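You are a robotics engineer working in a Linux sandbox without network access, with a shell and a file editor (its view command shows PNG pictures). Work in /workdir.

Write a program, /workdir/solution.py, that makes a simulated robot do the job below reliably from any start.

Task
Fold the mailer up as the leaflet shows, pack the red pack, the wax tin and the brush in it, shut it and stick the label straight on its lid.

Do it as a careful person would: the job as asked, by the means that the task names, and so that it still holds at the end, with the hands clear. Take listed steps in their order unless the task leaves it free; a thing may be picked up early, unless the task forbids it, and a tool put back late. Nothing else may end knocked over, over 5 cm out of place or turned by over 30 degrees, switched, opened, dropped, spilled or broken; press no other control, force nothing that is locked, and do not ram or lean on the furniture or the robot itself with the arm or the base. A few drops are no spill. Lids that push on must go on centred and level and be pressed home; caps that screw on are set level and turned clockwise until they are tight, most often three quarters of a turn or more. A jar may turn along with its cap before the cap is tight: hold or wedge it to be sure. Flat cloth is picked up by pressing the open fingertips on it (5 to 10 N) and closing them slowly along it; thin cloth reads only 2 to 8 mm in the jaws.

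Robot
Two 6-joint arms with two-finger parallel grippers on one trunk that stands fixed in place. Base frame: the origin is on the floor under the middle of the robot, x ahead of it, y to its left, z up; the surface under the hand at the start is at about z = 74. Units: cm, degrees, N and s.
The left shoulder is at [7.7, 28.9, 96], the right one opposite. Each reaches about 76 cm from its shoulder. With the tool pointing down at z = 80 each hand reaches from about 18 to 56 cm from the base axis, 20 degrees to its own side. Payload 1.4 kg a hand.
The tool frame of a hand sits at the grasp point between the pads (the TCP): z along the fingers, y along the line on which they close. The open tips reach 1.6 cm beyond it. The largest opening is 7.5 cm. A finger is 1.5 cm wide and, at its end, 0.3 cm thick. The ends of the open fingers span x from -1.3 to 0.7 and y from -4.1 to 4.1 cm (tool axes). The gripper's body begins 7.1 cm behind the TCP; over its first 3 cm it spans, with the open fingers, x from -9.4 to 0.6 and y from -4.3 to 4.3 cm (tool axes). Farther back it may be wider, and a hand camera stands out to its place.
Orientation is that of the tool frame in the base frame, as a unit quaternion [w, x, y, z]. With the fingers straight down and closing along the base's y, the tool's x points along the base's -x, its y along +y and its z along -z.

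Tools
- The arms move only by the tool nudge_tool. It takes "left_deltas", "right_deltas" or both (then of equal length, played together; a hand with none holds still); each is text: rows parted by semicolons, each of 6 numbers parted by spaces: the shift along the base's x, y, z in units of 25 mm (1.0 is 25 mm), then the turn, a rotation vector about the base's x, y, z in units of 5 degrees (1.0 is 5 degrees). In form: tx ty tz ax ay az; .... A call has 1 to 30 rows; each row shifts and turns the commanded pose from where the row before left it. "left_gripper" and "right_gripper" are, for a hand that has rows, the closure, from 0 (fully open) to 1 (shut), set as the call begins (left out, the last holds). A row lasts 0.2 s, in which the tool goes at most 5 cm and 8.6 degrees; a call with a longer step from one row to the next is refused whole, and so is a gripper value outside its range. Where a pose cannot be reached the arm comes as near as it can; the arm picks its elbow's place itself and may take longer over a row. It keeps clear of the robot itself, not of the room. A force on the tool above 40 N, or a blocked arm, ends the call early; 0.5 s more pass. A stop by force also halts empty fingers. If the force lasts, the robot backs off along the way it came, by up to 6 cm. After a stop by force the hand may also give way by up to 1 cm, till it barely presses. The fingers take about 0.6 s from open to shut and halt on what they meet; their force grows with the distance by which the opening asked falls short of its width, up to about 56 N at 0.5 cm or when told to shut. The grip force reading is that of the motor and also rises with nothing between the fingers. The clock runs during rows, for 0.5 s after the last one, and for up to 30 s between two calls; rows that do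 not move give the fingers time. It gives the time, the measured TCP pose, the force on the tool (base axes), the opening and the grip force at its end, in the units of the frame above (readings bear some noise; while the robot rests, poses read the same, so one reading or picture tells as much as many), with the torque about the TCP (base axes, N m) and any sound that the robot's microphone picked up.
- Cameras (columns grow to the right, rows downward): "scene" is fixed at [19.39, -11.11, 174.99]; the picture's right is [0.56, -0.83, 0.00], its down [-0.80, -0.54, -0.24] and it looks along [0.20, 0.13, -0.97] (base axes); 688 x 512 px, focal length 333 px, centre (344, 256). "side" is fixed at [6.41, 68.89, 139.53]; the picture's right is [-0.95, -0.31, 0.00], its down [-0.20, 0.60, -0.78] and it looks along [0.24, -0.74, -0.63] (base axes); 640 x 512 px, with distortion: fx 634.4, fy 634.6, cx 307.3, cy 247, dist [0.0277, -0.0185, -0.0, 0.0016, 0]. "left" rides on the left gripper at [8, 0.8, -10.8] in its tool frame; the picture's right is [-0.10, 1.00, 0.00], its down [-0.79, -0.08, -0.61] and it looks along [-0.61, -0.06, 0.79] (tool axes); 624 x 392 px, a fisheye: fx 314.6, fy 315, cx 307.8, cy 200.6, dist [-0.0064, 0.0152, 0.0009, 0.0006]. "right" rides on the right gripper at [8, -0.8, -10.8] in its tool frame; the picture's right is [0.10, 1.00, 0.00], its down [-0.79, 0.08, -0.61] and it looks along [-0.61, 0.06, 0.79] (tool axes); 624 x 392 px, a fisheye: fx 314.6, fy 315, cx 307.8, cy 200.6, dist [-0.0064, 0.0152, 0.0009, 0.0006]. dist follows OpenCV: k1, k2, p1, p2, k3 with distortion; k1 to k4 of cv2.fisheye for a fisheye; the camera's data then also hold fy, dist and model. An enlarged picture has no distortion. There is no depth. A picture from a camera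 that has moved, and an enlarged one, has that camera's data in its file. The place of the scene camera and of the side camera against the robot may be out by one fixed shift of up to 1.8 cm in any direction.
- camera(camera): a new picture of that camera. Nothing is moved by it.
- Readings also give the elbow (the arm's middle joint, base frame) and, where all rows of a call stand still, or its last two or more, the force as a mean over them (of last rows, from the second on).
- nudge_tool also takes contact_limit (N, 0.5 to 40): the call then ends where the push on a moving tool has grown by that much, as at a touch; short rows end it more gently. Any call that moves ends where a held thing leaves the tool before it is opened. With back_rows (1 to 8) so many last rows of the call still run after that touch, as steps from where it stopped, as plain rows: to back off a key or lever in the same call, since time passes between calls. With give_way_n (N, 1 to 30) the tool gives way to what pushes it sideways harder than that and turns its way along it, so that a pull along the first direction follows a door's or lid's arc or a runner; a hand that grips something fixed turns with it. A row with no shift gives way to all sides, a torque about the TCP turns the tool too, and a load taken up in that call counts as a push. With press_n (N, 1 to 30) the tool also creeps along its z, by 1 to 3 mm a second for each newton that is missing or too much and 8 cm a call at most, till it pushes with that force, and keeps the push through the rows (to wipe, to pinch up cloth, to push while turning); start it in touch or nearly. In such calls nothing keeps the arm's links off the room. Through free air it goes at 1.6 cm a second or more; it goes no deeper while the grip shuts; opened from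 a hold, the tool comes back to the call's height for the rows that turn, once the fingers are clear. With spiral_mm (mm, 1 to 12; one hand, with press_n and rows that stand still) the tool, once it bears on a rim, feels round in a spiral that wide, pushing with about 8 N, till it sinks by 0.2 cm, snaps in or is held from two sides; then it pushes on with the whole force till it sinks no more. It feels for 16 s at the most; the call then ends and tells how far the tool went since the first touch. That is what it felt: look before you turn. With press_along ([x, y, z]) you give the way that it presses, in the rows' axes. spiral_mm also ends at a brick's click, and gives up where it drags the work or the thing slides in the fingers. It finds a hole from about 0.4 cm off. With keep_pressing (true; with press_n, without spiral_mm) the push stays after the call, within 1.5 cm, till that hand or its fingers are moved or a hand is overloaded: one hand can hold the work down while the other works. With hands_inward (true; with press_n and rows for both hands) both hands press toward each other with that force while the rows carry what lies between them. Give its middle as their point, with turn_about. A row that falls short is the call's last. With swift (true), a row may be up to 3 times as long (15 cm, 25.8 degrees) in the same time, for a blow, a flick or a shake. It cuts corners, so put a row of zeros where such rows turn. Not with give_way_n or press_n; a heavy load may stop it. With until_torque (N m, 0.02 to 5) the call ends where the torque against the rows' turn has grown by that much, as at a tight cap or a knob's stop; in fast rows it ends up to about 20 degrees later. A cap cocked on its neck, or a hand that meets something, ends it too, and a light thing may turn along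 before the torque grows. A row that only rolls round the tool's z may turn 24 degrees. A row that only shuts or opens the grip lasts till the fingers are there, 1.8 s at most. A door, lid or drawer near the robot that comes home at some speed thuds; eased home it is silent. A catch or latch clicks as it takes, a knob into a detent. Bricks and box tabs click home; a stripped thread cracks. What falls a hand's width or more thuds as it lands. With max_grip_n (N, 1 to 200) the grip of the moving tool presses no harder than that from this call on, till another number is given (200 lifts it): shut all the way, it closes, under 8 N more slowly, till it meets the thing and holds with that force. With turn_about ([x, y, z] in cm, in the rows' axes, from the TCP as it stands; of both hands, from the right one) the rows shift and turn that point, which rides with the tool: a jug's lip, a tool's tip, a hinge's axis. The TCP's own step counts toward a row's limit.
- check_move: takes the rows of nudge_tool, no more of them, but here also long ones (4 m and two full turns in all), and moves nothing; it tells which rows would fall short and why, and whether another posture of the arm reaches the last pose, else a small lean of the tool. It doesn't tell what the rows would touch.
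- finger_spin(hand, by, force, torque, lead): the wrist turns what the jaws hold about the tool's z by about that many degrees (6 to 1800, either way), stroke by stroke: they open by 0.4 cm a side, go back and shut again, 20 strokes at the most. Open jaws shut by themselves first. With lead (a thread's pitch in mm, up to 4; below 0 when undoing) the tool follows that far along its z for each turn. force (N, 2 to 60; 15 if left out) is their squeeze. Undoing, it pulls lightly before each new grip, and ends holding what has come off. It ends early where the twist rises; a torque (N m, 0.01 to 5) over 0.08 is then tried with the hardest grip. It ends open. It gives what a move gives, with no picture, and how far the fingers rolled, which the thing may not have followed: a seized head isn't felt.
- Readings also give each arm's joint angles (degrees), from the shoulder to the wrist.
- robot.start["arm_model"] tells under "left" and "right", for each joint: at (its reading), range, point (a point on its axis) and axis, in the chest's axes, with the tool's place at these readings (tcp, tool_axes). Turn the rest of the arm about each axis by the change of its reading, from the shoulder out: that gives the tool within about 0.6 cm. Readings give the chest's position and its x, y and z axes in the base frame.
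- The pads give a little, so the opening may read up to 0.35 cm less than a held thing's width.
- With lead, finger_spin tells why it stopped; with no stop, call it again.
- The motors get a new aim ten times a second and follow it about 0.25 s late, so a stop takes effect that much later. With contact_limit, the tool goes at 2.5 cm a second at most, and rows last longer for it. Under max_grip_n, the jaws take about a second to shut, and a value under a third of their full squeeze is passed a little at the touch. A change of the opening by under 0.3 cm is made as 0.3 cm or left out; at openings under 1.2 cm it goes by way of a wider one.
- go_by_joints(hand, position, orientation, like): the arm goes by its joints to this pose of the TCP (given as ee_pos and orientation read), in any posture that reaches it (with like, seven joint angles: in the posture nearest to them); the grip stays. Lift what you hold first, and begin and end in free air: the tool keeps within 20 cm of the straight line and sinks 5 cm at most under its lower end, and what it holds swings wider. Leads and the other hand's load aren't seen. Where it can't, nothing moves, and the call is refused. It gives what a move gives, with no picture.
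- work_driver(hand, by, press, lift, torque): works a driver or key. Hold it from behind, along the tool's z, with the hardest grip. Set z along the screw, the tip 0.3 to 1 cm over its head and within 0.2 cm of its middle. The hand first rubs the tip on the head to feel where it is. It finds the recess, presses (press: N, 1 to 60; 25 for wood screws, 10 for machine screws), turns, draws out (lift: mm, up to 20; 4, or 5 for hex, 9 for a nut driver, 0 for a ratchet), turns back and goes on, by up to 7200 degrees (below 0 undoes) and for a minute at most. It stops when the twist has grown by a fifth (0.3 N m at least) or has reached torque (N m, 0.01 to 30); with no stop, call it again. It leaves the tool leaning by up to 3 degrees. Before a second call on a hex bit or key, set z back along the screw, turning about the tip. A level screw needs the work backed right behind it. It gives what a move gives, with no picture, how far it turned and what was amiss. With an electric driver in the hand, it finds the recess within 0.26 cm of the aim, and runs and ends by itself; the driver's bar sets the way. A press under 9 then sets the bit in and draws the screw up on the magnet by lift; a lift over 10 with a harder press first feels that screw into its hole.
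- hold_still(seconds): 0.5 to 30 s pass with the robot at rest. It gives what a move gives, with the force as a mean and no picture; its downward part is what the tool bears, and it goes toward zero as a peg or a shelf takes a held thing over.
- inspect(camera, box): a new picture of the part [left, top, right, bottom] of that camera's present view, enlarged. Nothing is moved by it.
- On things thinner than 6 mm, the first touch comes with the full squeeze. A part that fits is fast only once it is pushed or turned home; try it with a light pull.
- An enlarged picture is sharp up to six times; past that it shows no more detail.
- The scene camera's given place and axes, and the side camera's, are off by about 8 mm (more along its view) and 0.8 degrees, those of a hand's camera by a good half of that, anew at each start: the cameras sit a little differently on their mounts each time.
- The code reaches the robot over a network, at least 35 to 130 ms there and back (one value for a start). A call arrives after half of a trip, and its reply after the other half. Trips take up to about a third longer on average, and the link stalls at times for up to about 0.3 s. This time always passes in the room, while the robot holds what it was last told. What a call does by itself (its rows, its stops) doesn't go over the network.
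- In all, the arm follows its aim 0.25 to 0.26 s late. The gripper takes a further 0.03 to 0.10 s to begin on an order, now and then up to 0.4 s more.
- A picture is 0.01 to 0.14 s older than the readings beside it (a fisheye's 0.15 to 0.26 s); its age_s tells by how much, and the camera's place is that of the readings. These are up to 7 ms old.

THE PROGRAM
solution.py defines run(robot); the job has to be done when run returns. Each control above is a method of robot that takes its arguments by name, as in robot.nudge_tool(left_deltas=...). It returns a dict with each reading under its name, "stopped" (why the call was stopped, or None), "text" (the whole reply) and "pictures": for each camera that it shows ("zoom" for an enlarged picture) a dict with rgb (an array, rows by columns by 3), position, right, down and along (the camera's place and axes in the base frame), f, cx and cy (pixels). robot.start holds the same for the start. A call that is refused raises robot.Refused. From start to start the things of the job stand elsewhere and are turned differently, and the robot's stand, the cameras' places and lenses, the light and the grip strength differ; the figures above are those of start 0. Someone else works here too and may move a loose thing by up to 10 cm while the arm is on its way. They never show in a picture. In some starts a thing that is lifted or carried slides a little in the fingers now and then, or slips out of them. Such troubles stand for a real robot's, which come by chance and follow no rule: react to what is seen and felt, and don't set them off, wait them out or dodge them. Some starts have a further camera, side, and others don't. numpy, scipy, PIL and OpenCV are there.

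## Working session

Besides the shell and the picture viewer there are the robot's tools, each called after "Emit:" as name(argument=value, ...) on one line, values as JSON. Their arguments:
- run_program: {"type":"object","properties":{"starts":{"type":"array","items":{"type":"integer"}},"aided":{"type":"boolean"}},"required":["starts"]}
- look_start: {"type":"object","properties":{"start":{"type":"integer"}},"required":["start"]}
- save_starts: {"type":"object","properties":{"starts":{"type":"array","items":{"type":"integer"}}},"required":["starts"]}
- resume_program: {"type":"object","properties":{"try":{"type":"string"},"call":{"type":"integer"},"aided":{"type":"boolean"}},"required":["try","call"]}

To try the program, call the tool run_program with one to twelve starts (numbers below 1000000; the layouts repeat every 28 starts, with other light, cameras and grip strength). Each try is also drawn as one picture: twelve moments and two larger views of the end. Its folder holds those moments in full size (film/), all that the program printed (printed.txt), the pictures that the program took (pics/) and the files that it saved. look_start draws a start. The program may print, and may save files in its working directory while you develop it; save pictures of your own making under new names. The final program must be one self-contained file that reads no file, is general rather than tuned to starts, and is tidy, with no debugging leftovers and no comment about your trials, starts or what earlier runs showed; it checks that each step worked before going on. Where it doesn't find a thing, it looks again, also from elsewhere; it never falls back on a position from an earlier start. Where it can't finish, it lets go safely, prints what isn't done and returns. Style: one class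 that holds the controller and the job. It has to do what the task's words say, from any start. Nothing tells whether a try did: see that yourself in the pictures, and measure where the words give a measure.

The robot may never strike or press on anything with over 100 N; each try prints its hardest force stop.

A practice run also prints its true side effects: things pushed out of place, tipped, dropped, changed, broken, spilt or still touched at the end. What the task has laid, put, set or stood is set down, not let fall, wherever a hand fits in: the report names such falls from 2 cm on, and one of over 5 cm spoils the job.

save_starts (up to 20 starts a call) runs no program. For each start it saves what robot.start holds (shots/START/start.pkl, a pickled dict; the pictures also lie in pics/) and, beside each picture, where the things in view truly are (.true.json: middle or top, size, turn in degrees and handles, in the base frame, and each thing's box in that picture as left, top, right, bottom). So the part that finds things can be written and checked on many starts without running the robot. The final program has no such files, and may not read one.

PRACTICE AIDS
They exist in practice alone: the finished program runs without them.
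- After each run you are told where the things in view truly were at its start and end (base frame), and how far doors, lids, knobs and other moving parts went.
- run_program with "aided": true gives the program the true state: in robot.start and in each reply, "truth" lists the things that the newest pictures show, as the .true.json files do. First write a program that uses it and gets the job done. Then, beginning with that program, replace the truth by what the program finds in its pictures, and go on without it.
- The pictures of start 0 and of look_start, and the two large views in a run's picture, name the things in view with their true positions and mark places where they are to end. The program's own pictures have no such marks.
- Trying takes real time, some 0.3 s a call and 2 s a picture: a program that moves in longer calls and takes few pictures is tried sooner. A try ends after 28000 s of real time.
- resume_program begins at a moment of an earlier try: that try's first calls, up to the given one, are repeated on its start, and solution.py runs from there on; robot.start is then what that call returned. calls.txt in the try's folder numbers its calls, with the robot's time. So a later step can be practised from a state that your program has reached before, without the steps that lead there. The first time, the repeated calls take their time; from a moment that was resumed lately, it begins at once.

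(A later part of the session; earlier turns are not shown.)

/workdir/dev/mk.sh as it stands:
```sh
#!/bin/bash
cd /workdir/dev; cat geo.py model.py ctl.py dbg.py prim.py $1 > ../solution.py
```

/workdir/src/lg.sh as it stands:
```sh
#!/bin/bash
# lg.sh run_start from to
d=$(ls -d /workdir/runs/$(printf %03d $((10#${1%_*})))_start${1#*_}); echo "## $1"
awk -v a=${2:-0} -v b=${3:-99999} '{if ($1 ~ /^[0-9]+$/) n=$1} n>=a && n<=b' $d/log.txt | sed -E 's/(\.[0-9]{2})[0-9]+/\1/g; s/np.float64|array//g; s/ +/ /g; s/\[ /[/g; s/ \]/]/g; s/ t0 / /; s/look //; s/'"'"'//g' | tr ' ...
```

Emit:
run_program(starts=[3,6,8,14,19,20], aided=true)

```text
start 3: the program ran to its end; ended at 1033 s after 621 calls; force stops 0; side effects: none; picture: runs/098_start3/film.png
truly, at the start (base frame, cm): mailer middle [42.1, 8.6, 74.2], turned -94.0 degrees; red pack middle [34.1, -25.9, 74.8], turned -70.0 degrees; mailer inside top [42.5, 8.6, 74.3], turned -94.0 degrees; wax tin middle [60.7, -16.7, 74.8], turned -27.0 degrees; brush middle [45.8, -23.2, 74.9], turned 109.0 degrees; label middle [43.4, 37.8, 81.5], turned -65.0 degrees; mailer front wall middle [33.3, 9.3, 74.2], turned to 0.0 degrees (shut 90.0, open 0.0); mailer left front ear middle [34.3, 21.2, 74.2], turned to -0.0 degrees (shut 90.0, open 0.0); mailer right inner wall middle [40.6, -11.2, 74.2], turned to 0.0 degrees (shut 90.0, open 0.0); mailer right front ear middle [32.5, -2.7, 74.2], turned to -0.0 degrees (shut 90.0, open 0.0); mailer right wall top middle [40.8, -7.8, 74.2], turned to 0.0 degrees (shut 90.0, open 0.0); mailer right outer wall middle [41.1, -4.3, 74.2], turned to -0.0 degrees (shut 90.0, open 0.0); mailer left outer wall middle [43.1, 21.6, 74.2], turned to -0.0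 degrees (shut 90.0, open 0.0); mailer left wall top middle [43.3, 25.1, 74.2], turned to 0.0 degrees (shut 90.0, open 0.0); mailer left inner wall middle [43.6, 28.5, 74.2], turned to 0.0 degrees (shut 90.0, open 0.0); mailer right back ear middle [49.8, -4.0, 74.1], turned to 0.0 degrees (shut 90.0, open 0.0)
truly, at the end (base frame, cm): mailer middle [43.5, 4.1, 74.1], turned -87.0 degrees; red pack middle [51.0, -42.1, 74.8], turned -106.0 degrees; mailer inside top [43.9, 4.1, 74.3], turned -87.0 degrees; wax tin middle [60.7, -16.7, 74.8], turned -27.0 degrees; brush middle [52.7, -30.3, 74.9], turned 90.0 degrees; label middle [43.4, 37.8, 81.5], turned -65.0 degrees; mailer right front ear middle [35.4, -8.3, 74.2], turned to 0.0 degrees (shut 90.0, open 0.0); mailer front wall middle [34.7, 3.7, 74.2], turned to 0.0 degrees (shut 90.0, open 0.0); mailer right outer wall middle [44.1, -8.9, 74.2], turned to 0.0 degrees (shut 90.0, open 0.0); mailer right wall top middle [44.2, -12.4, 74.2], turned to 0.1 degrees (shut 90.0, open 0.0); mailer right back ear middle [52.6, -4.8, 76.7], turned to 93.4 degrees (shut 90.0, open 0.0); mailer right inner wall middle [44.4, -15.8, 74.2], turned to -0.1 degrees (shut 90.0, open 0.0); mailer left inner wall middle [42.5, 24.0, 74.2], turned to -0.0 degrees (shut 90.0, open 0.0); mailer left wall top middle [42.7, 20.6, 74.2], turned to 0.1 degrees (shut 90.0, open 0.0); mailer back wall middle [52.3, 4.5, 74.1], turned to -0.0 degrees (shut 90.0, open 0.0); mailer left outer wall middle [42.9, 17.1, 74.2], turned to 0.0 degrees (shut 90.0, open 0.0)
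truly, parts that move: mailer front wall turns from 90 (shut) to 0 (open) degrees: 0 at the start, 0 to 0.9 on the way, 0 at the end; mailer left front ear turns from 90 (shut) to 0 (open) degrees: -0 at the start, -0 to -0 on the way, 0 at the end; mailer right inner wall turns from 90 (shut) to 0 (open) degrees: 0 at the start, -0.1 to 0 on the way, -0.1 at the end; mailer right front ear turns from 90 (shut) to 0 (open) degrees: -0 at the start, -0 to -0 on the way, 0 at the end; mailer right wall top turns from 90 (shut) to 0 (open) degrees: 0 at the start, 0 to 0.1 on the way, 0.1 at the end; mailer right outer wall turns from 90 (shut) to 0 (open) degrees: -0 at the start, -0 to -0 on the way, 0 at the end; mailer left outer wall turns from 90 (shut) to 0 (open) degrees: -0 at the start, -0 to 0.1 on the way, 0 at the end; mailer left wall top turns from 90 (shut) to 0 (open) degrees: 0 at the start, 0 to 0.1 on the way, 0.1 at the end
FAILED Trouble('the front wall is not folded') [('go', 1883), ('fold_up', 1585), ('fold_front_wall', 1388), ('insist', 1204)]
{'nudge_tool': 1584.3, 'camera': 97.7, 'inspect': 23.7} 94

start 6: the program ran to its end; ended at 962 s after 558 calls; force stops 0; side effects: none; picture: runs/098_start6/film.png
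truly, at the start (base frame, cm): mailer middle [43.1, 3.5, 74.1], turned -115.0 degrees; red pack middle [37.4, -36.6, 74.8], turned -68.0 degrees; mailer inside top [43.4, 3.3, 74.3], turned -115.0 degrees; wax tin middle [61.2, -28.1, 74.8], turned -71.0 degrees; brush middle [52.3, -29.5, 74.9], turned -58.0 degrees; label middle [54.4, 32.4, 81.5], turned -73.0 degrees; mailer front wall middle [35.1, 7.2, 74.1], turned to 0.0 degrees (shut 90.0, open 0.0); mailer right inner wall middle [34.7, -14.6, 74.1], turned to 0.0 degrees (shut 90.0, open 0.0); mailer left front ear middle [40.2, 18.0, 74.1], turned to -0.0 degrees (shut 90.0, open 0.0); mailer right wall top middle [36.2, -11.5, 74.1], turned to 0.0 degrees (shut 90.0, open 0.0); mailer right front ear middle [30.2, -3.8, 74.1], turned to -0.0 degrees (shut 90.0, open 0.0); mailer right outer wall middle [37.6, -8.3, 74.1], turned to -0.0 degrees (shut 90.0, open 0.0); mailer left outer wall middle [48.5, 15.3, 74.1], turned to -0.0 degrees (shut 90.0, open 0.0); mailer right back ear middle [45.9, -11.0, 74.1], turned to 0.0 degrees (shut 90.0, open 0.0); mailer left wall top middle [50.0, 18.4, 74.1], turned to 0.0 degrees (shut 90.0, open 0.0); mailer back wall middle [51.1, -0.2, 74.1], turned to -0.0 degrees (shut 90.0, open 0.0)
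truly, at the end (base frame, cm): mailer middle [45.4, 1.4, 74.2], turned -85.0 degrees; red pack middle [37.4, -36.6, 74.8], turned -68.0 degrees; mailer inside top [45.8, 1.4, 74.3], turned -85.0 degrees; wax tin middle [61.2, -28.1, 74.8], turned -71.0 degrees; brush middle [52.3, -29.5, 74.9], turned -58.0 degrees; label middle [54.4, 32.4, 81.5], turned -73.0 degrees; mailer front wall middle [38.7, 0.7, 77.1], turned to 70.0 degrees (shut 90.0, open 0.0); mailer left wall top middle [43.9, 17.8, 74.2], turned to 0.5 degrees (shut 90.0, open 0.0); mailer left outer wall middle [44.2, 14.3, 74.1], turned to -0.0 degrees (shut 90.0, open 0.0); mailer left back ear middle [53.2, 11.5, 76.7], turned to 92.6 degrees (shut 90.0, open 0.0); mailer left inner wall middle [43.6, 21.2, 74.2], turned to -0.0 degrees (shut 90.0, open 0.0); mailer right front ear middle [39.9, -11.2, 77.0], turned to 0.1 degrees (shut 90.0, open 0.0); mailer left front ear middle [37.7, 12.7, 77.0], turned to 0.0 degrees (shut 90.0, open 0.0); mailer right outer wall middle [46.7, -11.6, 74.2], turned to 0.0 degrees (shut 90.0, open 0.0); mailer left lid wing middle [61.8, 14.0, 74.2], turned to 0.1 degrees (shut 90.0, open 0.0); mailer right wall top middle [47.0, -15.0, 74.2], turned to 0.2 degrees (shut 90.0, open 0.0)
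truly, parts that move: mailer front wall turns from 90 (shut) to 0 (open) degrees: 0 at the start, 0 to 123.1 on the way, 70 at the end; mailer right inner wall turns from 90 (shut) to 0 (open) degrees: 0 at the start, 0 to 0 on the way, -0 at the end; mailer left front ear turns from 90 (shut) to 0 (open) degrees: -0 at the start, -0 to -0 on the way, 0 at the end; mailer right wall top turns from 90 (shut) to 0 (open) degrees: 0 at the start, 0 to 0.2 on the way, 0.2 at the end; mailer right front ear turns from 90 (shut) to 0 (open) degrees: -0 at the start, -0 to 0.1 on the way, 0.1 at the end; mailer right outer wall turns from 90 (shut) to 0 (open) degrees: -0 at the start, -0 to 0.8 on the way, 0 at the end; mailer left outer wall turns from 90 (shut) to 0 (open) degrees: -0 at the start, -0.1 to 0.2 on the way, -0 at the end; mailer right back ear turns from 90 (shut) to 0 (open) degrees: 0 at the start, 0 to 168.6 on the way, 92.2 at the end
FAILED Trouble('the front wall is not folded') [('go', 1883), ('fold_up', 1585), ('fold_front_wall', 1388), ('insist', 1204)]
{'nudge_tool': 1587.9, 'camera': 107.8, 'inspect': 25.2} 77

start 8: the program ran to its end; ended at 1334 s after 786 calls; force stops 0; side effects: none; picture: runs/098_start8/film.png
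truly, at the start (base frame, cm): mailer middle [31.3, -2.1, 74.1], turned -85.0 degrees; red pack middle [41.9, -36.7, 74.8], turned -30.0 degrees; mailer inside top [31.7, -2.1, 74.3], turned -85.0 degrees; wax tin middle [25.7, -36.4, 74.8], turned -136.0 degrees; brush middle [49.5, -27.4, 74.9], turned 27.0 degrees; label middle [33.0, 30.7, 81.5], turned -91.0 degrees; mailer left outer wall middle [30.3, 10.8, 74.1], turned to -0.0 degrees (shut 90.0, open 0.0); mailer left front ear middle [21.7, 9.1, 74.1], turned to -0.0 degrees (shut 90.0, open 0.0); mailer front wall middle [22.6, -2.8, 74.1], turned to 0.0 degrees (shut 90.0, open 0.0); mailer left wall top middle [30.0, 14.3, 74.1], turned to 0.0 degrees (shut 90.0, open 0.0); mailer left back ear middle [39.0, 10.5, 74.1], turned to 0.0 degrees (shut 90.0, open 0.0); mailer left inner wall middle [29.7, 17.7, 74.1], turned to 0.0 degrees (shut 90.0, open 0.0); mailer back wall middle [40.1, -1.4, 74.1], turned to -0.0 degrees (shut 90.0, open 0.0); mailer right front ear middle [23.6, -14.8, 74.1], turned to -0.0 degrees (shut 90.0, open 0.0); mailer right outer wall middle [32.3, -15.1, 74.1], turned to -0.0 degrees (shut 90.0, open 0.0); mailer left lid wing middle [47.9, 10.3, 74.1], turned to 0.0 degrees (shut 90.0, open 0.0)
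truly, at the end (base frame, cm): mailer middle [45.8, -8.4, 74.1], turned -94.0 degrees; red pack middle [58.6, -38.9, 74.8], turned -99.0 degrees; mailer inside top [46.2, -8.4, 74.3], turned -94.0 degrees; wax tin middle [25.7, -36.4, 74.8], turned -136.0 degrees; brush middle [52.7, -28.6, 74.9], turned -8.0 degrees; label middle [33.0, 30.7, 81.5], turned -91.0 degrees; mailer right inner wall middle [44.5, -28.2, 74.2], turned to -0.0 degrees (shut 90.0, open 0.0); mailer right wall top middle [44.8, -24.8, 74.2], turned to 0.4 degrees (shut 90.0, open 0.0); mailer right back ear middle [51.6, -18.2, 78.0], turned to 92.3 degrees (shut 90.0, open 0.0); mailer left inner wall middle [47.1, 11.5, 74.2], turned to -0.0 degrees (shut 90.0, open 0.0); mailer left wall top middle [46.9, 8.1, 74.2], turned to 0.2 degrees (shut 90.0, open 0.0); mailer right outer wall middle [45.0, -21.3, 74.2], turned to 0.0 degrees (shut 90.0, open 0.0); mailer right lid wing middle [59.8, -20.3, 81.8], turned to 0.1 degrees (shut 90.0, open 0.0); mailer left back ear middle [52.9, 1.3, 77.9], turned to 74.6 degrees (shut 90.0, open 0.0); mailer left outer wall middle [46.7, 4.6, 74.2], turned to 0.0 degrees (shut 90.0, open 0.0); mailer right front ear middle [36.4, -19.8, 74.2], turned to 1.0 degrees (shut 90.0, open 0.0)
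truly, parts that move: mailer left outer wall turns from 90 (shut) to 0 (open) degrees: -0 at the start, -0 to 0.1 on the way, 0 at the end; mailer left front ear turns from 90 (shut) to 0 (open) degrees: -0 at the start, -0 to 0.1 on the way, 0 at the end; mailer front wall turns from 90 (shut) to 0 (open) degrees: 0 at the start, 0 to 0.1 on the way, 0 at the end; mailer left wall top turns from 90 (shut) to 0 (open) degrees: 0 at the start, 0 to 0.2 on the way, 0.2 at the end; mailer left back ear turns from 90 (shut) to 0 (open) degrees: 0 at the start, 0 to 172 on the way, 74.6 at the end; mailer left inner wall turns from 90 (shut) to 0 (open) degrees: 0 at the start, 0 to 0 on the way, -0 at the end; mailer back wall turns from 90 (shut) to 0 (open) degrees: -0 at the start, -0.1 to 91.6 on the way, 40 at the end; mailer right front ear turns from 90 (shut) to 0 (open) degrees: -0 at the start, -0 to 1.4 on the way, 1 at the end
FAILED Trouble('the front wall is not folded') [('go', 1883), ('fold_up', 1585), ('fold_front_wall', 1388), ('insist', 1204)]
{'nudge_tool': 2163.6, 'camera': 142.6, 'inspect': 35.4} 118

start 14: the program ran to its end; ended at 1201 s after 708 calls; force stops 0; side effects: none; picture: runs/098_start14/film.png
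truly, at the start (base frame, cm): mailer middle [27.2, 16.4, 74.1], turned -111.0 degrees; red pack middle [52.1, -19.0, 74.8], turned 16.0 degrees; mailer inside top [27.6, 16.3, 74.3], turned -111.0 degrees; wax tin middle [34.4, -13.0, 74.8], turned -175.0 degrees; brush middle [42.8, -9.8, 74.9], turned -169.0 degrees; label middle [32.1, 49.1, 81.5], turned -57.0 degrees; mailer right back ear middle [31.1, 2.2, 74.1], turned to 0.0 degrees (shut 90.0, open 0.0); mailer right lid wing middle [39.7, 0.0, 74.1], turned to 0.0 degrees (shut 90.0, open 0.0); mailer right inner wall middle [20.2, -2.2, 74.1], turned to 0.0 degrees (shut 90.0, open 0.0); mailer right wall top middle [21.4, 1.0, 74.1], turned to 0.0 degrees (shut 90.0, open 0.0); mailer right outer wall middle [22.7, 4.3, 74.1], turned to -0.0 degrees (shut 90.0, open 0.0); mailer back wall middle [35.5, 13.3, 74.1], turned to -0.0 degrees (shut 90.0, open 0.0); mailer front wall middle [19.0, 19.5, 74.1], turned to 0.0 degrees (shut 90.0, open 0.0); mailer left outer wall middle [31.8, 28.6, 74.1], turned to -0.0 degrees (shut 90.0, open 0.0); mailer left back ear middle [39.5, 24.6, 74.1], turned to 0.0 degrees (shut 90.0, open 0.0); mailer left front ear middle [23.3, 30.7, 74.1], turned to -0.0 degrees (shut 90.0, open 0.0)
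truly, at the end (base frame, cm): mailer middle [44.9, 0.9, 74.2], turned -85.0 degrees; red pack middle [44.3, -42.0, 74.8], turned 71.0 degrees; mailer inside top [45.3, 0.9, 74.3], turned -85.0 degrees; wax tin middle [52.2, -36.0, 74.8], turned 111.0 degrees; brush middle [62.6, -35.9, 74.9], turned 84.0 degrees; label middle [32.1, 49.1, 81.5], turned -57.0 degrees; mailer left wall top middle [43.5, 17.3, 74.2], turned to 0.6 degrees (shut 90.0, open 0.0); mailer left outer wall middle [43.8, 13.8, 74.1], turned to -0.0 degrees (shut 90.0, open 0.0); mailer front wall middle [38.2, 0.3, 77.1], turned to 69.7 degrees (shut 90.0, open 0.0); mailer left back ear middle [50.1, 10.7, 78.1], turned to 93.5 degrees (shut 90.0, open 0.0); mailer left front ear middle [37.2, 12.3, 77.0], turned to 0.3 degrees (shut 90.0, open 0.0); mailer left inner wall middle [43.2, 20.7, 74.2], turned to -0.0 degrees (shut 90.0, open 0.0); mailer right front ear middle [39.2, -11.6, 77.0], turned to 0.0 degrees (shut 90.0, open 0.0); mailer left lid wing middle [57.8, 13.0, 82.6], turned to 0.1 degrees (shut 90.0, open 0.0); mailer right outer wall middle [46.0, -12.1, 74.2], turned to 0.0 degrees (shut 90.0, open 0.0); mailer right back ear middle [51.6, -8.2, 78.1], turned to 87.8 degrees (shut 90.0, open 0.0)
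truly, parts that move: mailer right back ear turns from 90 (shut) to 0 (open) degrees: 0 at the start, 0 to 171.5 on the way, 87.8 at the end; mailer right lid wing turns from 90 (shut) to 0 (open) degrees: 0 at the start, 0 to 0.1 on the way, 0 at the end; mailer right inner wall turns from 90 (shut) to 0 (open) degrees: 0 at the start, 0 to 0 on the way, 0 at the end; mailer right wall top turns from 90 (shut) to 0 (open) degrees: 0 at the start, 0 to 0.2 on the way, -0 at the end; mailer right outer wall turns from 90 (shut) to 0 (open) degrees: -0 at the start, -0 to 0.6 on the way, 0 at the end; mailer back wall turns from 90 (shut) to 0 (open) degrees: -0 at the start, -0.2 to 92.3 on the way, 45.4 at the end; mailer front wall turns from 90 (shut) to 0 (open) degrees: 0 at the start, 0 to 125.5 on the way, 69.7 at the end; mailer left outer wall turns from 90 (shut) to 0 (open) degrees: -0 at the start, -0.2 to 0.1 on the way, -0 at the end
FAILED Trouble('the front wall is not folded') [('go', 1883), ('fold_up', 1585), ('fold_front_wall', 1388), ('insist', 1204)]
{'nudge_tool': 2023.2, 'camera': 139.7, 'inspect': 29.9} 119

start 19: the program ran to its end; ended at 1172 s after 618 calls; force stops 0; side effects: none; picture: runs/098_start19/film.png
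truly, at the start (base frame, cm): mailer middle [30.0, 9.5, 74.1], turned -110.0 degrees; red pack middle [18.6, -20.8, 74.8], turned -38.0 degrees; mailer inside top [30.4, 9.4, 74.3], turned -110.0 degrees; wax tin middle [48.4, -14.6, 74.8], turned -97.0 degrees; brush middle [33.6, -24.1, 74.9], turned -30.0 degrees; label middle [26.1, 44.2, 81.5], turned -85.0 degrees; mailer left outer wall middle [34.5, 21.8, 74.1], turned to -0.0 degrees (shut 90.0, open 0.0); mailer left back ear middle [42.3, 17.8, 74.1], turned to 0.0 degrees (shut 90.0, open 0.0); mailer left wall top middle [35.7, 25.0, 74.1], turned to 0.0 degrees (shut 90.0, open 0.0); mailer right wall top middle [24.4, -6.0, 74.1], turned to 0.0 degrees (shut 90.0, open 0.0); mailer left inner wall middle [36.9, 28.2, 74.1], turned to 0.0 degrees (shut 90.0, open 0.0); mailer right inner wall middle [23.2, -9.2, 74.1], turned to 0.0 degrees (shut 90.0, open 0.0); mailer back wall middle [38.3, 6.5, 74.1], turned to -0.0 degrees (shut 90.0, open 0.0); mailer left front ear middle [26.0, 23.8, 74.1], turned to -0.0 degrees (shut 90.0, open 0.0); mailer right outer wall middle [25.6, -2.7, 74.1], turned to -0.0 degrees (shut 90.0, open 0.0); mailer right back ear middle [34.1, -4.7, 74.1], turned to 0.0 degrees (shut 90.0, open 0.0)
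truly, at the end (base frame, cm): mailer middle [31.1, 1.5, 74.2], turned -97.0 degrees; red pack middle [18.6, -20.8, 74.8], turned -38.0 degrees; mailer inside top [31.5, 1.5, 74.3], turned -97.0 degrees; wax tin middle [52.1, -45.6, 74.8], turned -144.0 degrees; brush middle [54.7, -36.3, 74.9], turned -99.0 degrees; label middle [26.1, 44.2, 81.5], turned -85.0 degrees; mailer left inner wall middle [33.7, 21.3, 74.2], turned to -0.0 degrees (shut 90.0, open 0.0); mailer left wall top middle [33.3, 17.9, 74.2], turned to 0.1 degrees (shut 90.0, open 0.0); mailer right inner wall middle [28.5, -18.2, 74.2], turned to 0.0 degrees (shut 90.0, open 0.0); mailer right wall top middle [29.0, -14.8, 74.2], turned to 0.0 degrees (shut 90.0, open 0.0); mailer left outer wall middle [32.8, 14.4, 74.2], turned to 0.1 degrees (shut 90.0, open 0.0); mailer right outer wall middle [29.4, -11.3, 74.2], turned to 0.0 degrees (shut 90.0, open 0.0); mailer right back ear middle [38.2, -11.5, 74.2], turned to 0.0 degrees (shut 90.0, open 0.0); mailer left back ear middle [41.3, 12.2, 74.8], turned to 14.3 degrees (shut 90.0, open 0.0); mailer left front ear middle [24.1, 14.6, 74.2], turned to 0.0 degrees (shut 90.0, open 0.0); mailer right lid wing middle [47.0, -11.7, 74.2], turned to 0.0 degrees (shut 90.0, open 0.0)
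truly, parts that move: mailer left outer wall turns from 90 (shut) to 0 (open) degrees: -0 at the start, -0 to 0.1 on the way, 0.1 at the end; mailer left back ear turns from 90 (shut) to 0 (open) degrees: 0 at the start, 0 to 39.6 on the way, 14.3 at the end; mailer left wall top turns from 90 (shut) to 0 (open) degrees: 0 at the start, 0 to 0.1 on the way, 0.1 at the end; mailer right wall top turns from 90 (shut) to 0 (open) degrees: 0 at the start, 0 to 0 on the way, 0 at the end; mailer left inner wall turns from 90 (shut) to 0 (open) degrees: 0 at the start, 0 to 0 on the way, -0 at the end; mailer right inner wall turns from 90 (shut) to 0 (open) degrees: 0 at the start, 0 to 0 on the way, 0 at the end; mailer back wall turns from 90 (shut) to 0 (open) degrees: -0 at the start, -0 to -0 on the way, -0 at the end; mailer left front ear turns from 90 (shut) to 0 (open) degrees: -0 at the start, -0 to -0 on the way, 0 at the end
FAILED Trouble('the left back ear is not folded') [('go', 1883), ('fold_up', 1584), ('fold_back_ear', 1322), ('insist', 1204)]
{'nudge_tool': 1251.3, 'camera': 239.5, 'inspect': 9.2} 98

start 20: the program ran to its end; ended at 1083 s after 628 calls; force stops 1, the hardest at 45 N; side effects: none; picture: runs/098_start20/film.png
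truly, at the start (base frame, cm): mailer middle [37.8, 13.5, 74.1], turned -96.0 degrees; red pack middle [40.6, -23.8, 74.8], turned 87.0 degrees; mailer inside top [38.2, 13.4, 74.3], turned -96.0 degrees; wax tin middle [25.3, -16.5, 74.8], turned 71.0 degrees; brush middle [52.8, -10.7, 74.9], turned 165.0 degrees; label middle [47.8, 43.6, 81.5], turned -81.0 degrees; mailer right inner wall middle [35.6, -6.3, 74.1], turned to 0.0 degrees (shut 90.0, open 0.0); mailer right wall top middle [36.0, -2.9, 74.1], turned to 0.0 degrees (shut 90.0, open 0.0); mailer right outer wall middle [36.4, 0.5, 74.1], turned to -0.0 degrees (shut 90.0, open 0.0); mailer right front ear middle [27.9, 2.4, 74.1], turned to -0.0 degrees (shut 90.0, open 0.0); mailer right back ear middle [45.1, 0.6, 74.1], turned to 0.0 degrees (shut 90.0, open 0.0); mailer front wall middle [29.0, 14.4, 74.1], turned to 0.0 degrees (shut 90.0, open 0.0); mailer right lid wing middle [54.0, 0.6, 74.1], turned to 0.0 degrees (shut 90.0, open 0.0); mailer left front ear middle [30.4, 26.3, 74.1], turned to -0.0 degrees (shut 90.0, open 0.0); mailer back wall middle [46.5, 12.5, 74.1], turned to -0.0 degrees (shut 90.0, open 0.0); mailer left outer wall middle [39.1, 26.4, 74.1], turned to -0.0 degrees (shut 90.0, open 0.0)
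truly, at the end (base frame, cm): mailer middle [44.3, 2.0, 74.2], turned -80.0 degrees; red pack middle [61.8, -36.7, 74.8], turned 83.0 degrees; mailer inside top [44.7, 2.1, 74.3], turned -80.0 degrees; wax tin middle [51.5, -37.0, 74.8], turned 3.0 degrees; brush middle [53.8, -25.2, 74.9], turned 95.0 degrees; label middle [47.8, 43.6, 81.5], turned -81.0 degrees; mailer front wall middle [37.7, 0.9, 77.1], turned to 70.1 degrees (shut 90.0, open 0.0); mailer left wall top middle [41.6, 18.3, 74.2], turned to 0.6 degrees (shut 90.0, open 0.0); mailer left outer wall middle [42.2, 14.9, 74.2], turned to -0.0 degrees (shut 90.0, open 0.0); mailer left back ear middle [51.3, 12.7, 76.7], turned to 93.8 degrees (shut 90.0, open 0.0); mailer left inner wall middle [41.0, 21.7, 74.2], turned to -0.0 degrees (shut 90.0, open 0.0); mailer right front ear middle [39.7, -10.9, 77.0], turned to 0.0 degrees (shut 90.0, open 0.0); mailer left front ear middle [35.7, 12.8, 77.0], turned to 0.0 degrees (shut 90.0, open 0.0); mailer right outer wall middle [46.5, -10.8, 74.2], turned to 0.0 degrees (shut 90.0, open 0.0); mailer left lid wing middle [59.7, 15.8, 74.2], turned to 0.1 degrees (shut 90.0, open 0.0); mailer back wall middle [53.0, 3.5, 74.2], turned to 0.0 degrees (shut 90.0, open 0.0)
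truly, parts that move: mailer right inner wall turns from 90 (shut) to 0 (open) degrees: 0 at the start, 0 to 0.3 on the way, -0 at the end; mailer right wall top turns from 90 (shut) to 0 (open) degrees: 0 at the start, -0.4 to 0.2 on the way, 0.2 at the end; mailer right outer wall turns from 90 (shut) to 0 (open) degrees: -0 at the start, -0 to 0.2 on the way, 0 at the end; mailer right front ear turns from 90 (shut) to 0 (open) degrees: -0 at the start, -0 to -0 on the way, 0 at the end; mailer right back ear turns from 90 (shut) to 0 (open) degrees: 0 at the start, 0 to 168.3 on the way, 92.3 at the end; mailer front wall turns from 90 (shut) to 0 (open) degrees: 0 at the start, 0 to 128.8 on the way, 70.1 at the end; mailer right lid wing turns from 90 (shut) to 0 (open) degrees: 0 at the start, 0 to 0.1 on the way, 0.1 at the end; mailer left front ear turns from 90 (shut) to 0 (open) degrees: -0 at the start, -0 to -0 on the way, 0 at the end
FAILED Trouble('the front wall is not folded') [('go', 1883), ('fold_up', 1585), ('fold_front_wall', 1388), ('insist', 1204)]
{'nudge_tool': 1700.2, 'camera': 112.3, 'inspect': 24.8} 92
```

```bash
cd /workdir/src; for s in 3 6; do ./lg.sh 98_$s 80; done
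```

```text
## 98_3
82 DONE survey|88 held right 4.41|93 held right 4.41|107 slid [-0.1 0.12] [-0.08 -0.16]|112 [34.7 1.7 -1.3] |118 held right 3.29|122 held right 3.29|133 nip left back ear -1.78 -3.17 0.01 0.19|135 w -0.22|142 [34.5 -0.1 -4.3] LBE=14|155 [34.5 -0.1 -5.3] LBE=93|164 nip right back ear -0.90 -2.63 -0.08 0.08|166 w -0.18|173 [34.5 1.1 -2.3] RBE=14|186 [34.5 1.2 -2.3] RBE=94|186 place front 0.93 [41. 4. 0.]|186 place front 0.93 [41. 4. 0.]|196 slid [0.44 -0.04] [-0.07 -0.23]|201 [37.9 3.2 -8.3] |201 place front 0.93 [41. 4. 0.]|211 slid [0.13 -0.02] [0.18 -0.06]|216 [38.7 3.9 -10.3] |216 place front 0.93 [41. 4. 0.]|224 slid [0.04 -0.11] [-0.38 -0.35]|229 [40.3 4.3 -5.3] |238 nip front wall 0.20 -2.02 -0.06 0.17|240 w -0.23|247 [41.8 4.5 -4.3] |256 nip front wall -1.50 -3.35 -0.01 0.15|258 w -0.37|265 [44.3 5.1 -4.3] |265 place front 0.70 [44.35 5.08 -3.73]|265 place front 0.70 [44.35 5.08 -3.73]|274 nip front wall -2.78 -4.14 0.06 0.12|276 w -0.12|283 [47.3 5.5 -3.3] |283 place front 0.93 [41. 4. 0.]|283 place front 0.93 [41. 4. 0.]|293 slid [0.28 -0.08] [0.29 0.08]|298 [42.4 4.5 -1.3] |309 nip front wall -3.45 -5.21 0.22 0.14|311 w -0.26|318 [46.4 5.1 1.7] |318 place front 0.93 [41. 4. 0.]|318 place front 0.93 [41. 4. 0.]|328 slid [0.14 -0.21] [0.37 0.2]|333 [42.3 4.3 -0.3] |342 nip front wall -3.01 -4.68 0.30 0.16|344 w -0.29|351 [45.1 4.8 1.7] |351 place front 0.93 [41. 4. 0.]|351 place front 0.93 [41. 4. 0.]|361 slid [0.02 -0.04] [0.29 0.21]|366 [42.3 4.2 -1.3] |376 nip front wall -3.71 -5.10 0.43 0.15|378 w -0.41|385 [44.9 4.5 1.7] |385 place front 0.93 [41. 4. 0.]|385 place front 0.93 [41. 4. 0.]|392 slid [-0.17 -0.23] [0.09 0.23]|397 [42.2 4.2 -0.3] |407 nip front wall -3.89 -5.06 0.65 0.16|409 w -0.16|416 [44.7 4.7 -0.3] |416 place front 0.85 [44.68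 4.77 0.5]|416 place front 0.85 [44.68 4.77 0.5]|425 nip front wall -0.46 -2.92 -0.05 0.13|427 w -0.20|434 [47.5 5.3 1.7] |434 place front 0.93 [41. 4. 0.]|434 place front 0.93 [41. 4. 0.]|444 slid [0.07 -0.16] [0.37 0.23]|449 [42.5 4.4 -0.3] |458 nip front wall -3.82 -5.20 0.53 0.17|460 w -0.20|467 [44.8 4.6 1.7] |467 place front 0.93 [41. 4. 0.]|467 place front 0.93 [41. 4. 0.]|477 slid [0.18 0.] [0.28 0.26]|482 [42.4 4.1 -1.3] |491 nip front wall -0.25 -2.16 0.00 0.17|493 w -0.16|500 [44.3 4.6 -0.3] |500 place front 0.93 [41. 4. 0.]|500 place front 0.93 [41. 4. 0.]|508 slid [0.21 -0.23] [0.17 0.28]|513 [42. 4.2 -0.3] |522 nip front wall -3.21 -4.62 0.39 0.14|524 w -0.33|531 [44.2 4.5 1.7] |531 place front 0.93 [41. 4. 0.]|531 place front 0.93 [41. 4. 0.]|538 slid [0.02 -0.22] [-0.03 0.34]|543 [42.2 4. -0.3] |552 nip front wall -3.88 -5.02 0.66 0.20|554 w -0.12|561 [44.2 4.4 0.7] |561 place front 0.93 [41. 4. 0.]|561 place front 0.93 [41. 4. 0.]|568 slid [-0.04 -0.34] [-0.08 0.3]|573 [42.1 4.1 -0.3] |582 nip front wall -3.85 -5.06 0.59 0.19|584 w -0.23|591 [44.3 4.5 1.7] |591 place front 0.93 [41. 4. 0.]|591 place front 0.93 [41. 4. 0.]|598 slid [0.1 -0.29] [0.02 0.28]|603 [42. 4.1 0.7] |612 nip front wall -3.58 -4.89 0.48 0.15|614 w -0.37|621 [44.2 4.4 2.7] | Trouble the front wall is not folded fold_front_wall|
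## 98_6
82 DONE survey|96 slid [-0.27 0.04] [0.04 -0.03]|101 [34.6 1.2 -5.8] |110 nip left back ear -1.08 -2.35 0.02 0.18|112 w -0.27|119 [34.4 -0.1 -6.8] LBE=6|128 nip left back ear -2.15 -3.50 0.03 0.15|130 w -0.09|137 [34. -2.3 -9.8] LBE=18|146 slid [0.07 -0.03] [-0.14 -0.26]|151 [31.9 -0.6 -4.8] |165 [32. -0.6 -4.8] LBE=93|175 nip right back ear -3.28 -4.86 0.19 0.17|177 w -0.31|184 [32.2 2.4 -0.8] RBE=8|197 [32.4 2.5 0.2] RBE=93|197 place front 0.70 [42. 2. 0.]|197 place front 0.70 [42. 2. 0.]|209 slid [-0.35 -0.15] [-0.21 0.15]|214 [36.6 2.1 3.2] |214 place front 0.70 [42. 2. 0.]|224 slid [0.2 0.18] [-0.09 -0.19]|229 [40.6 1.8 3.2] |238 nip front wall -3.85 -4.53 0.73 0.25|240 w -0.24|247 [42.9 2.8 3.2] |256 nip front wall -4.00 -4.73 0.76 0.21| Trouble the right arm cannot reach [41. -4. 77.] [23. 76. 42. 84. 39. -66.] go|268 [45. 3.5 4.2] |268 place front 0.70 [42. 2. 0.]|268 place front 0.70 [42. 2. 0.]|277 slid [-0.21 -0.03] [-0. 0.09]|282 [43.4 2.1 0.2] |291 nip front wall -3.32 -4.33 0.56 0.19|293 w -0.37|300 [45.2 2.5 1.2] |300 place front 0.70 [42. 2. 0.]|300 place front 0.70 [42. 2. 0.]|308 slid [0.5 -0.12] [0.16 0.21]|313 [42.8 2. 1.2] |322 nip front wall -4.03 -4.89 0.74 0.22|324 w -0.20|331 [45. 2.6 2.2] |331 place front 0.70 [42. 2. 0.]|331 place front 0.70 [42. 2. 0.]|339 slid [0.17 -0.01] [0.13 0.16]|344 [43. 2. 0.2] |353 nip front wall -3.63 -4.61 0.48 0.17|355 w -0.20|362 [45.2 2.6 1.2] |362 place front 0.70 [42. 2. 0.]|362 place front 0.70 [42. 2. 0.]|368 slid [-0.02 -0.32] [-0.06 0.21]|373 [43.1 2. 0.2] |382 nip front wall -2.22 -3.44 0.26 0.20|384 w -0.26|391 [45.1 2.6 1.2] |391 place front 0.70 [42. 2. 0.]|391 place front 0.70 [42. 2. 0.]|399 slid [0.32 -0.14] [0.17 0.2]|404 [42.9 2. 0.2] |413 nip front wall -0.47 -1.99 0.03 0.20|415 w -0.26|422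 [44. 2.1 2.2] |431 nip front wall 0.38 -1.00 -0.00 0.15|433 w -0.26|440 [44.4 2.3 2.2] FW=10|440 place front 0.10 [44.45 2.5 1.79]|440 place front 0.10 [44.45 2.5 1.79]|450 lever 35 5.83|456 [44.7 2.3 1.2] FW=21|456 place front 0.35 [44.64 2.51 1.49]|456 place front 0.35 [44.64 2.51 1.49]|467 lever 35 5.26|473 [45.1 2.3 1.2] FW=31|473 place front 0.70 [42. 2. 0.]|473 place front 0.70 [42. 2. 0.]|480 slid [0.03 -0.26] [0. 0.25]|485 [43.1 2.1 1.2] |496 lever 38 0.31|503 [44.1 2.4 -0.8] FW=69|511 laid 0.0 0.0 [45. 2.2 2.2] FW=116|517 [45.1 2.1 3.2] FW=70|517 place front 0.70 [42. 2. 0.]|517 place front 0.70 [42. 2. 0.]|525 slid [-0.04 0.14] [0.6 0.19]|530 [43. 1.9 -0.8] |538 laid 0.0 0.0 [43.5 1.8 1.2] FW=118|544 [43.9 1.6 3.2] FW=70|552 laid 0.0 0.0 [44.6 1.5 5.2] FW=117|558 [44.7 1.5 5.2] FW=70| Trouble the front wall is not folded fold_front_wall|
```

```bash
cd /workdir/src && wc -l *.py && cat mk.sh lg.sh ed.py e.py && cat const.py
```

```text
    21 const.py
   269 ctl.py
    25 dry.py
     4 e.py
     8 ed.py
   213 finish.py
   407 fold.py
   188 geo.py
    71 harness.py
    20 lib.py
   156 model.py
   115 plan.py
   149 see.py
   291 sight.py
     4 t2.py
    13 t3.py
    19 t4.py
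    14 t5.py
    27 t6.py
     8 t7.py
    20 t8.py
    20 t9.py
    11 v1.py
  2073 total
#!/bin/bash
cd /workdir/src; cat geo.py model.py sight.py const.py ctl.py see.py plan.py fold.py finish.py harness.py ${1:-e.py} > ../solution.py; python3 -m py_compile ../solution.py
#!/bin/bash
# lg.sh run_start from to
d=$(ls -d /workdir/runs/$(printf %03d $((10#${1%_*})))_start${1#*_}); echo "## $1"
awk -v a=${2:-0} -v b=${3:-99999} '{if ($1 ~ /^[0-9]+$/) n=$1} n>=a && n<=b' $d/log.txt | sed -E 's/(\.[0-9]{2})[0-9]+/\1/g; s/np.float64|array//g; s/ +/ /g; s/\[ /[/g; s/ \]/]/g; s/ t0 / /; s/look //; s/'"'"'//g' | tr '\n' '|' ; echo
import re
def rep(f,a,b,n=1):
    s=open(f).read(); assert s.count(a)>=1,(f,a); assert n==0 or s.count(a)==n,(f,a,s.count(a)); open(f,'w').write(s.replace(a,b))
def put(f,name,text):
    """replace a def (method or function) by text"""
    s=open(f).read(); m=re.search(r'^( *)def %s\(.*?(?=^\1(def |@|# )|^\S|\Z)'%name,s,re.S|re.M); assert m,(f,name)
    tail=re.search(r'\n*\Z',m[0])[0]
    open(f,'w').write(s[:m.start()]+(text.strip('\n')+tail if text.strip() else '')+s[m.end():])
def go(robot):
    s=Dev(robot); t=time.time()
    for f in (s.calibrate,s.survey,s.fold_up,s.pack,s.shut,s.label): f(); s.log('DONE',f.__name__); s.save()
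    print(s.n,time.time()-t)


# Where each hand looks at the blank from: ahead, outward and above its middle, then yaw, pitch and roll.
STUDY_POSES = ((0, 10, 20, 0, 0, 0), (0, 6, 15, 40, 5, 0), (2, 8, 15, 90, 5, 0), (8, 4, 13, 100, 15, 10),
               (0, 10, 13, 90, 30, 0), (-4, 14, 13, 90, 46, 0), (-4, 4, 12, 60, 25, -15), (-4, 0, 12, 20, 15, 15),
               (-1, 6, 12, 0, 30, 0), (-1, 16, 12, 0, 15, 38), (0, 8, 13, 0, 26, 22), (4, 10, 13, -20, 8, 10))
# Where each hand looks over the table from: x, distance to its own side, yaw.
SURVEY_POSES = ((32, 42, 70), (46, 38, 0), (48, 22, 70), (34, 22, 70), (40, 8, 0))
# For each stage: the best place for the mailer, and the hardest hand poses as hands, u, v outward, z, yaw, pitch, roll.
STAGES = {
    "back ears": ((32, 0, 0), ((HANDS, 8.5, 15.9, 0.7, 0, 25, 30), (HANDS, 8, 10.5, 1, 0, 18, -36), (HANDS, 2.5, 8, 0.5, 50, 26, 8),
                               (HANDS, 8, 15.5, 0, 0, 10, 0))),
    "back wall": ((37, 1, 0), ((HANDS, 0, 14.5, 0.5, 80, 20, 0), (HANDS, 8.4, 9.5, 2.4, 0, -8, 0))),
    "front": ((40, 1, 0), ((HANDS, -10.8, 11.8, 2.6, 90, 40, 0), (HANDS, -5.6, 4, 4, 90, 35, 0), (HANDS, 3.2, 14.5, 1.5, 90, 20, 0))),
    "right side": ((40, 0, 0), ((HANDS, 8.4, 9.5, 2.4, 0, 8, 0), (HANDS, 5, 9.4, 3.7, 0, 52, 0), (["left"], -1.5, 9.4, 9, 0, 38, 0),
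                                (["right"], 0, 24.5, 1.2, 0, 10, 42), (["right"], -2.3, 19, 7, 0, 16, 35))),
    "left side": ((39, -3, 0), ((["left"], 0, 24.5, 1.2, 0, 10, 42), (["left"], -2.3, 10, 2.6, 0, 18, 0), (["left"], -2.3, 19, 7, 0, 16, 35),
                                (["left"], 0, 4.4, 5, 0, 30, 18), (["right"], 0, 9.4, 4, 0, 30, 0))),
    "lid": ((38, -4, 0), ((HANDS, 5.65, 4.5, 25, 90, 35, 0), (HANDS, 10, 12, 11.8, 90, 60, 0), (["right"], 12.5, 1, 4, 90, 35, 0))),
}
PITCHES = (-42, -33, -23, -12, -4, 5, 14, 23, 32, 42, 50)
```

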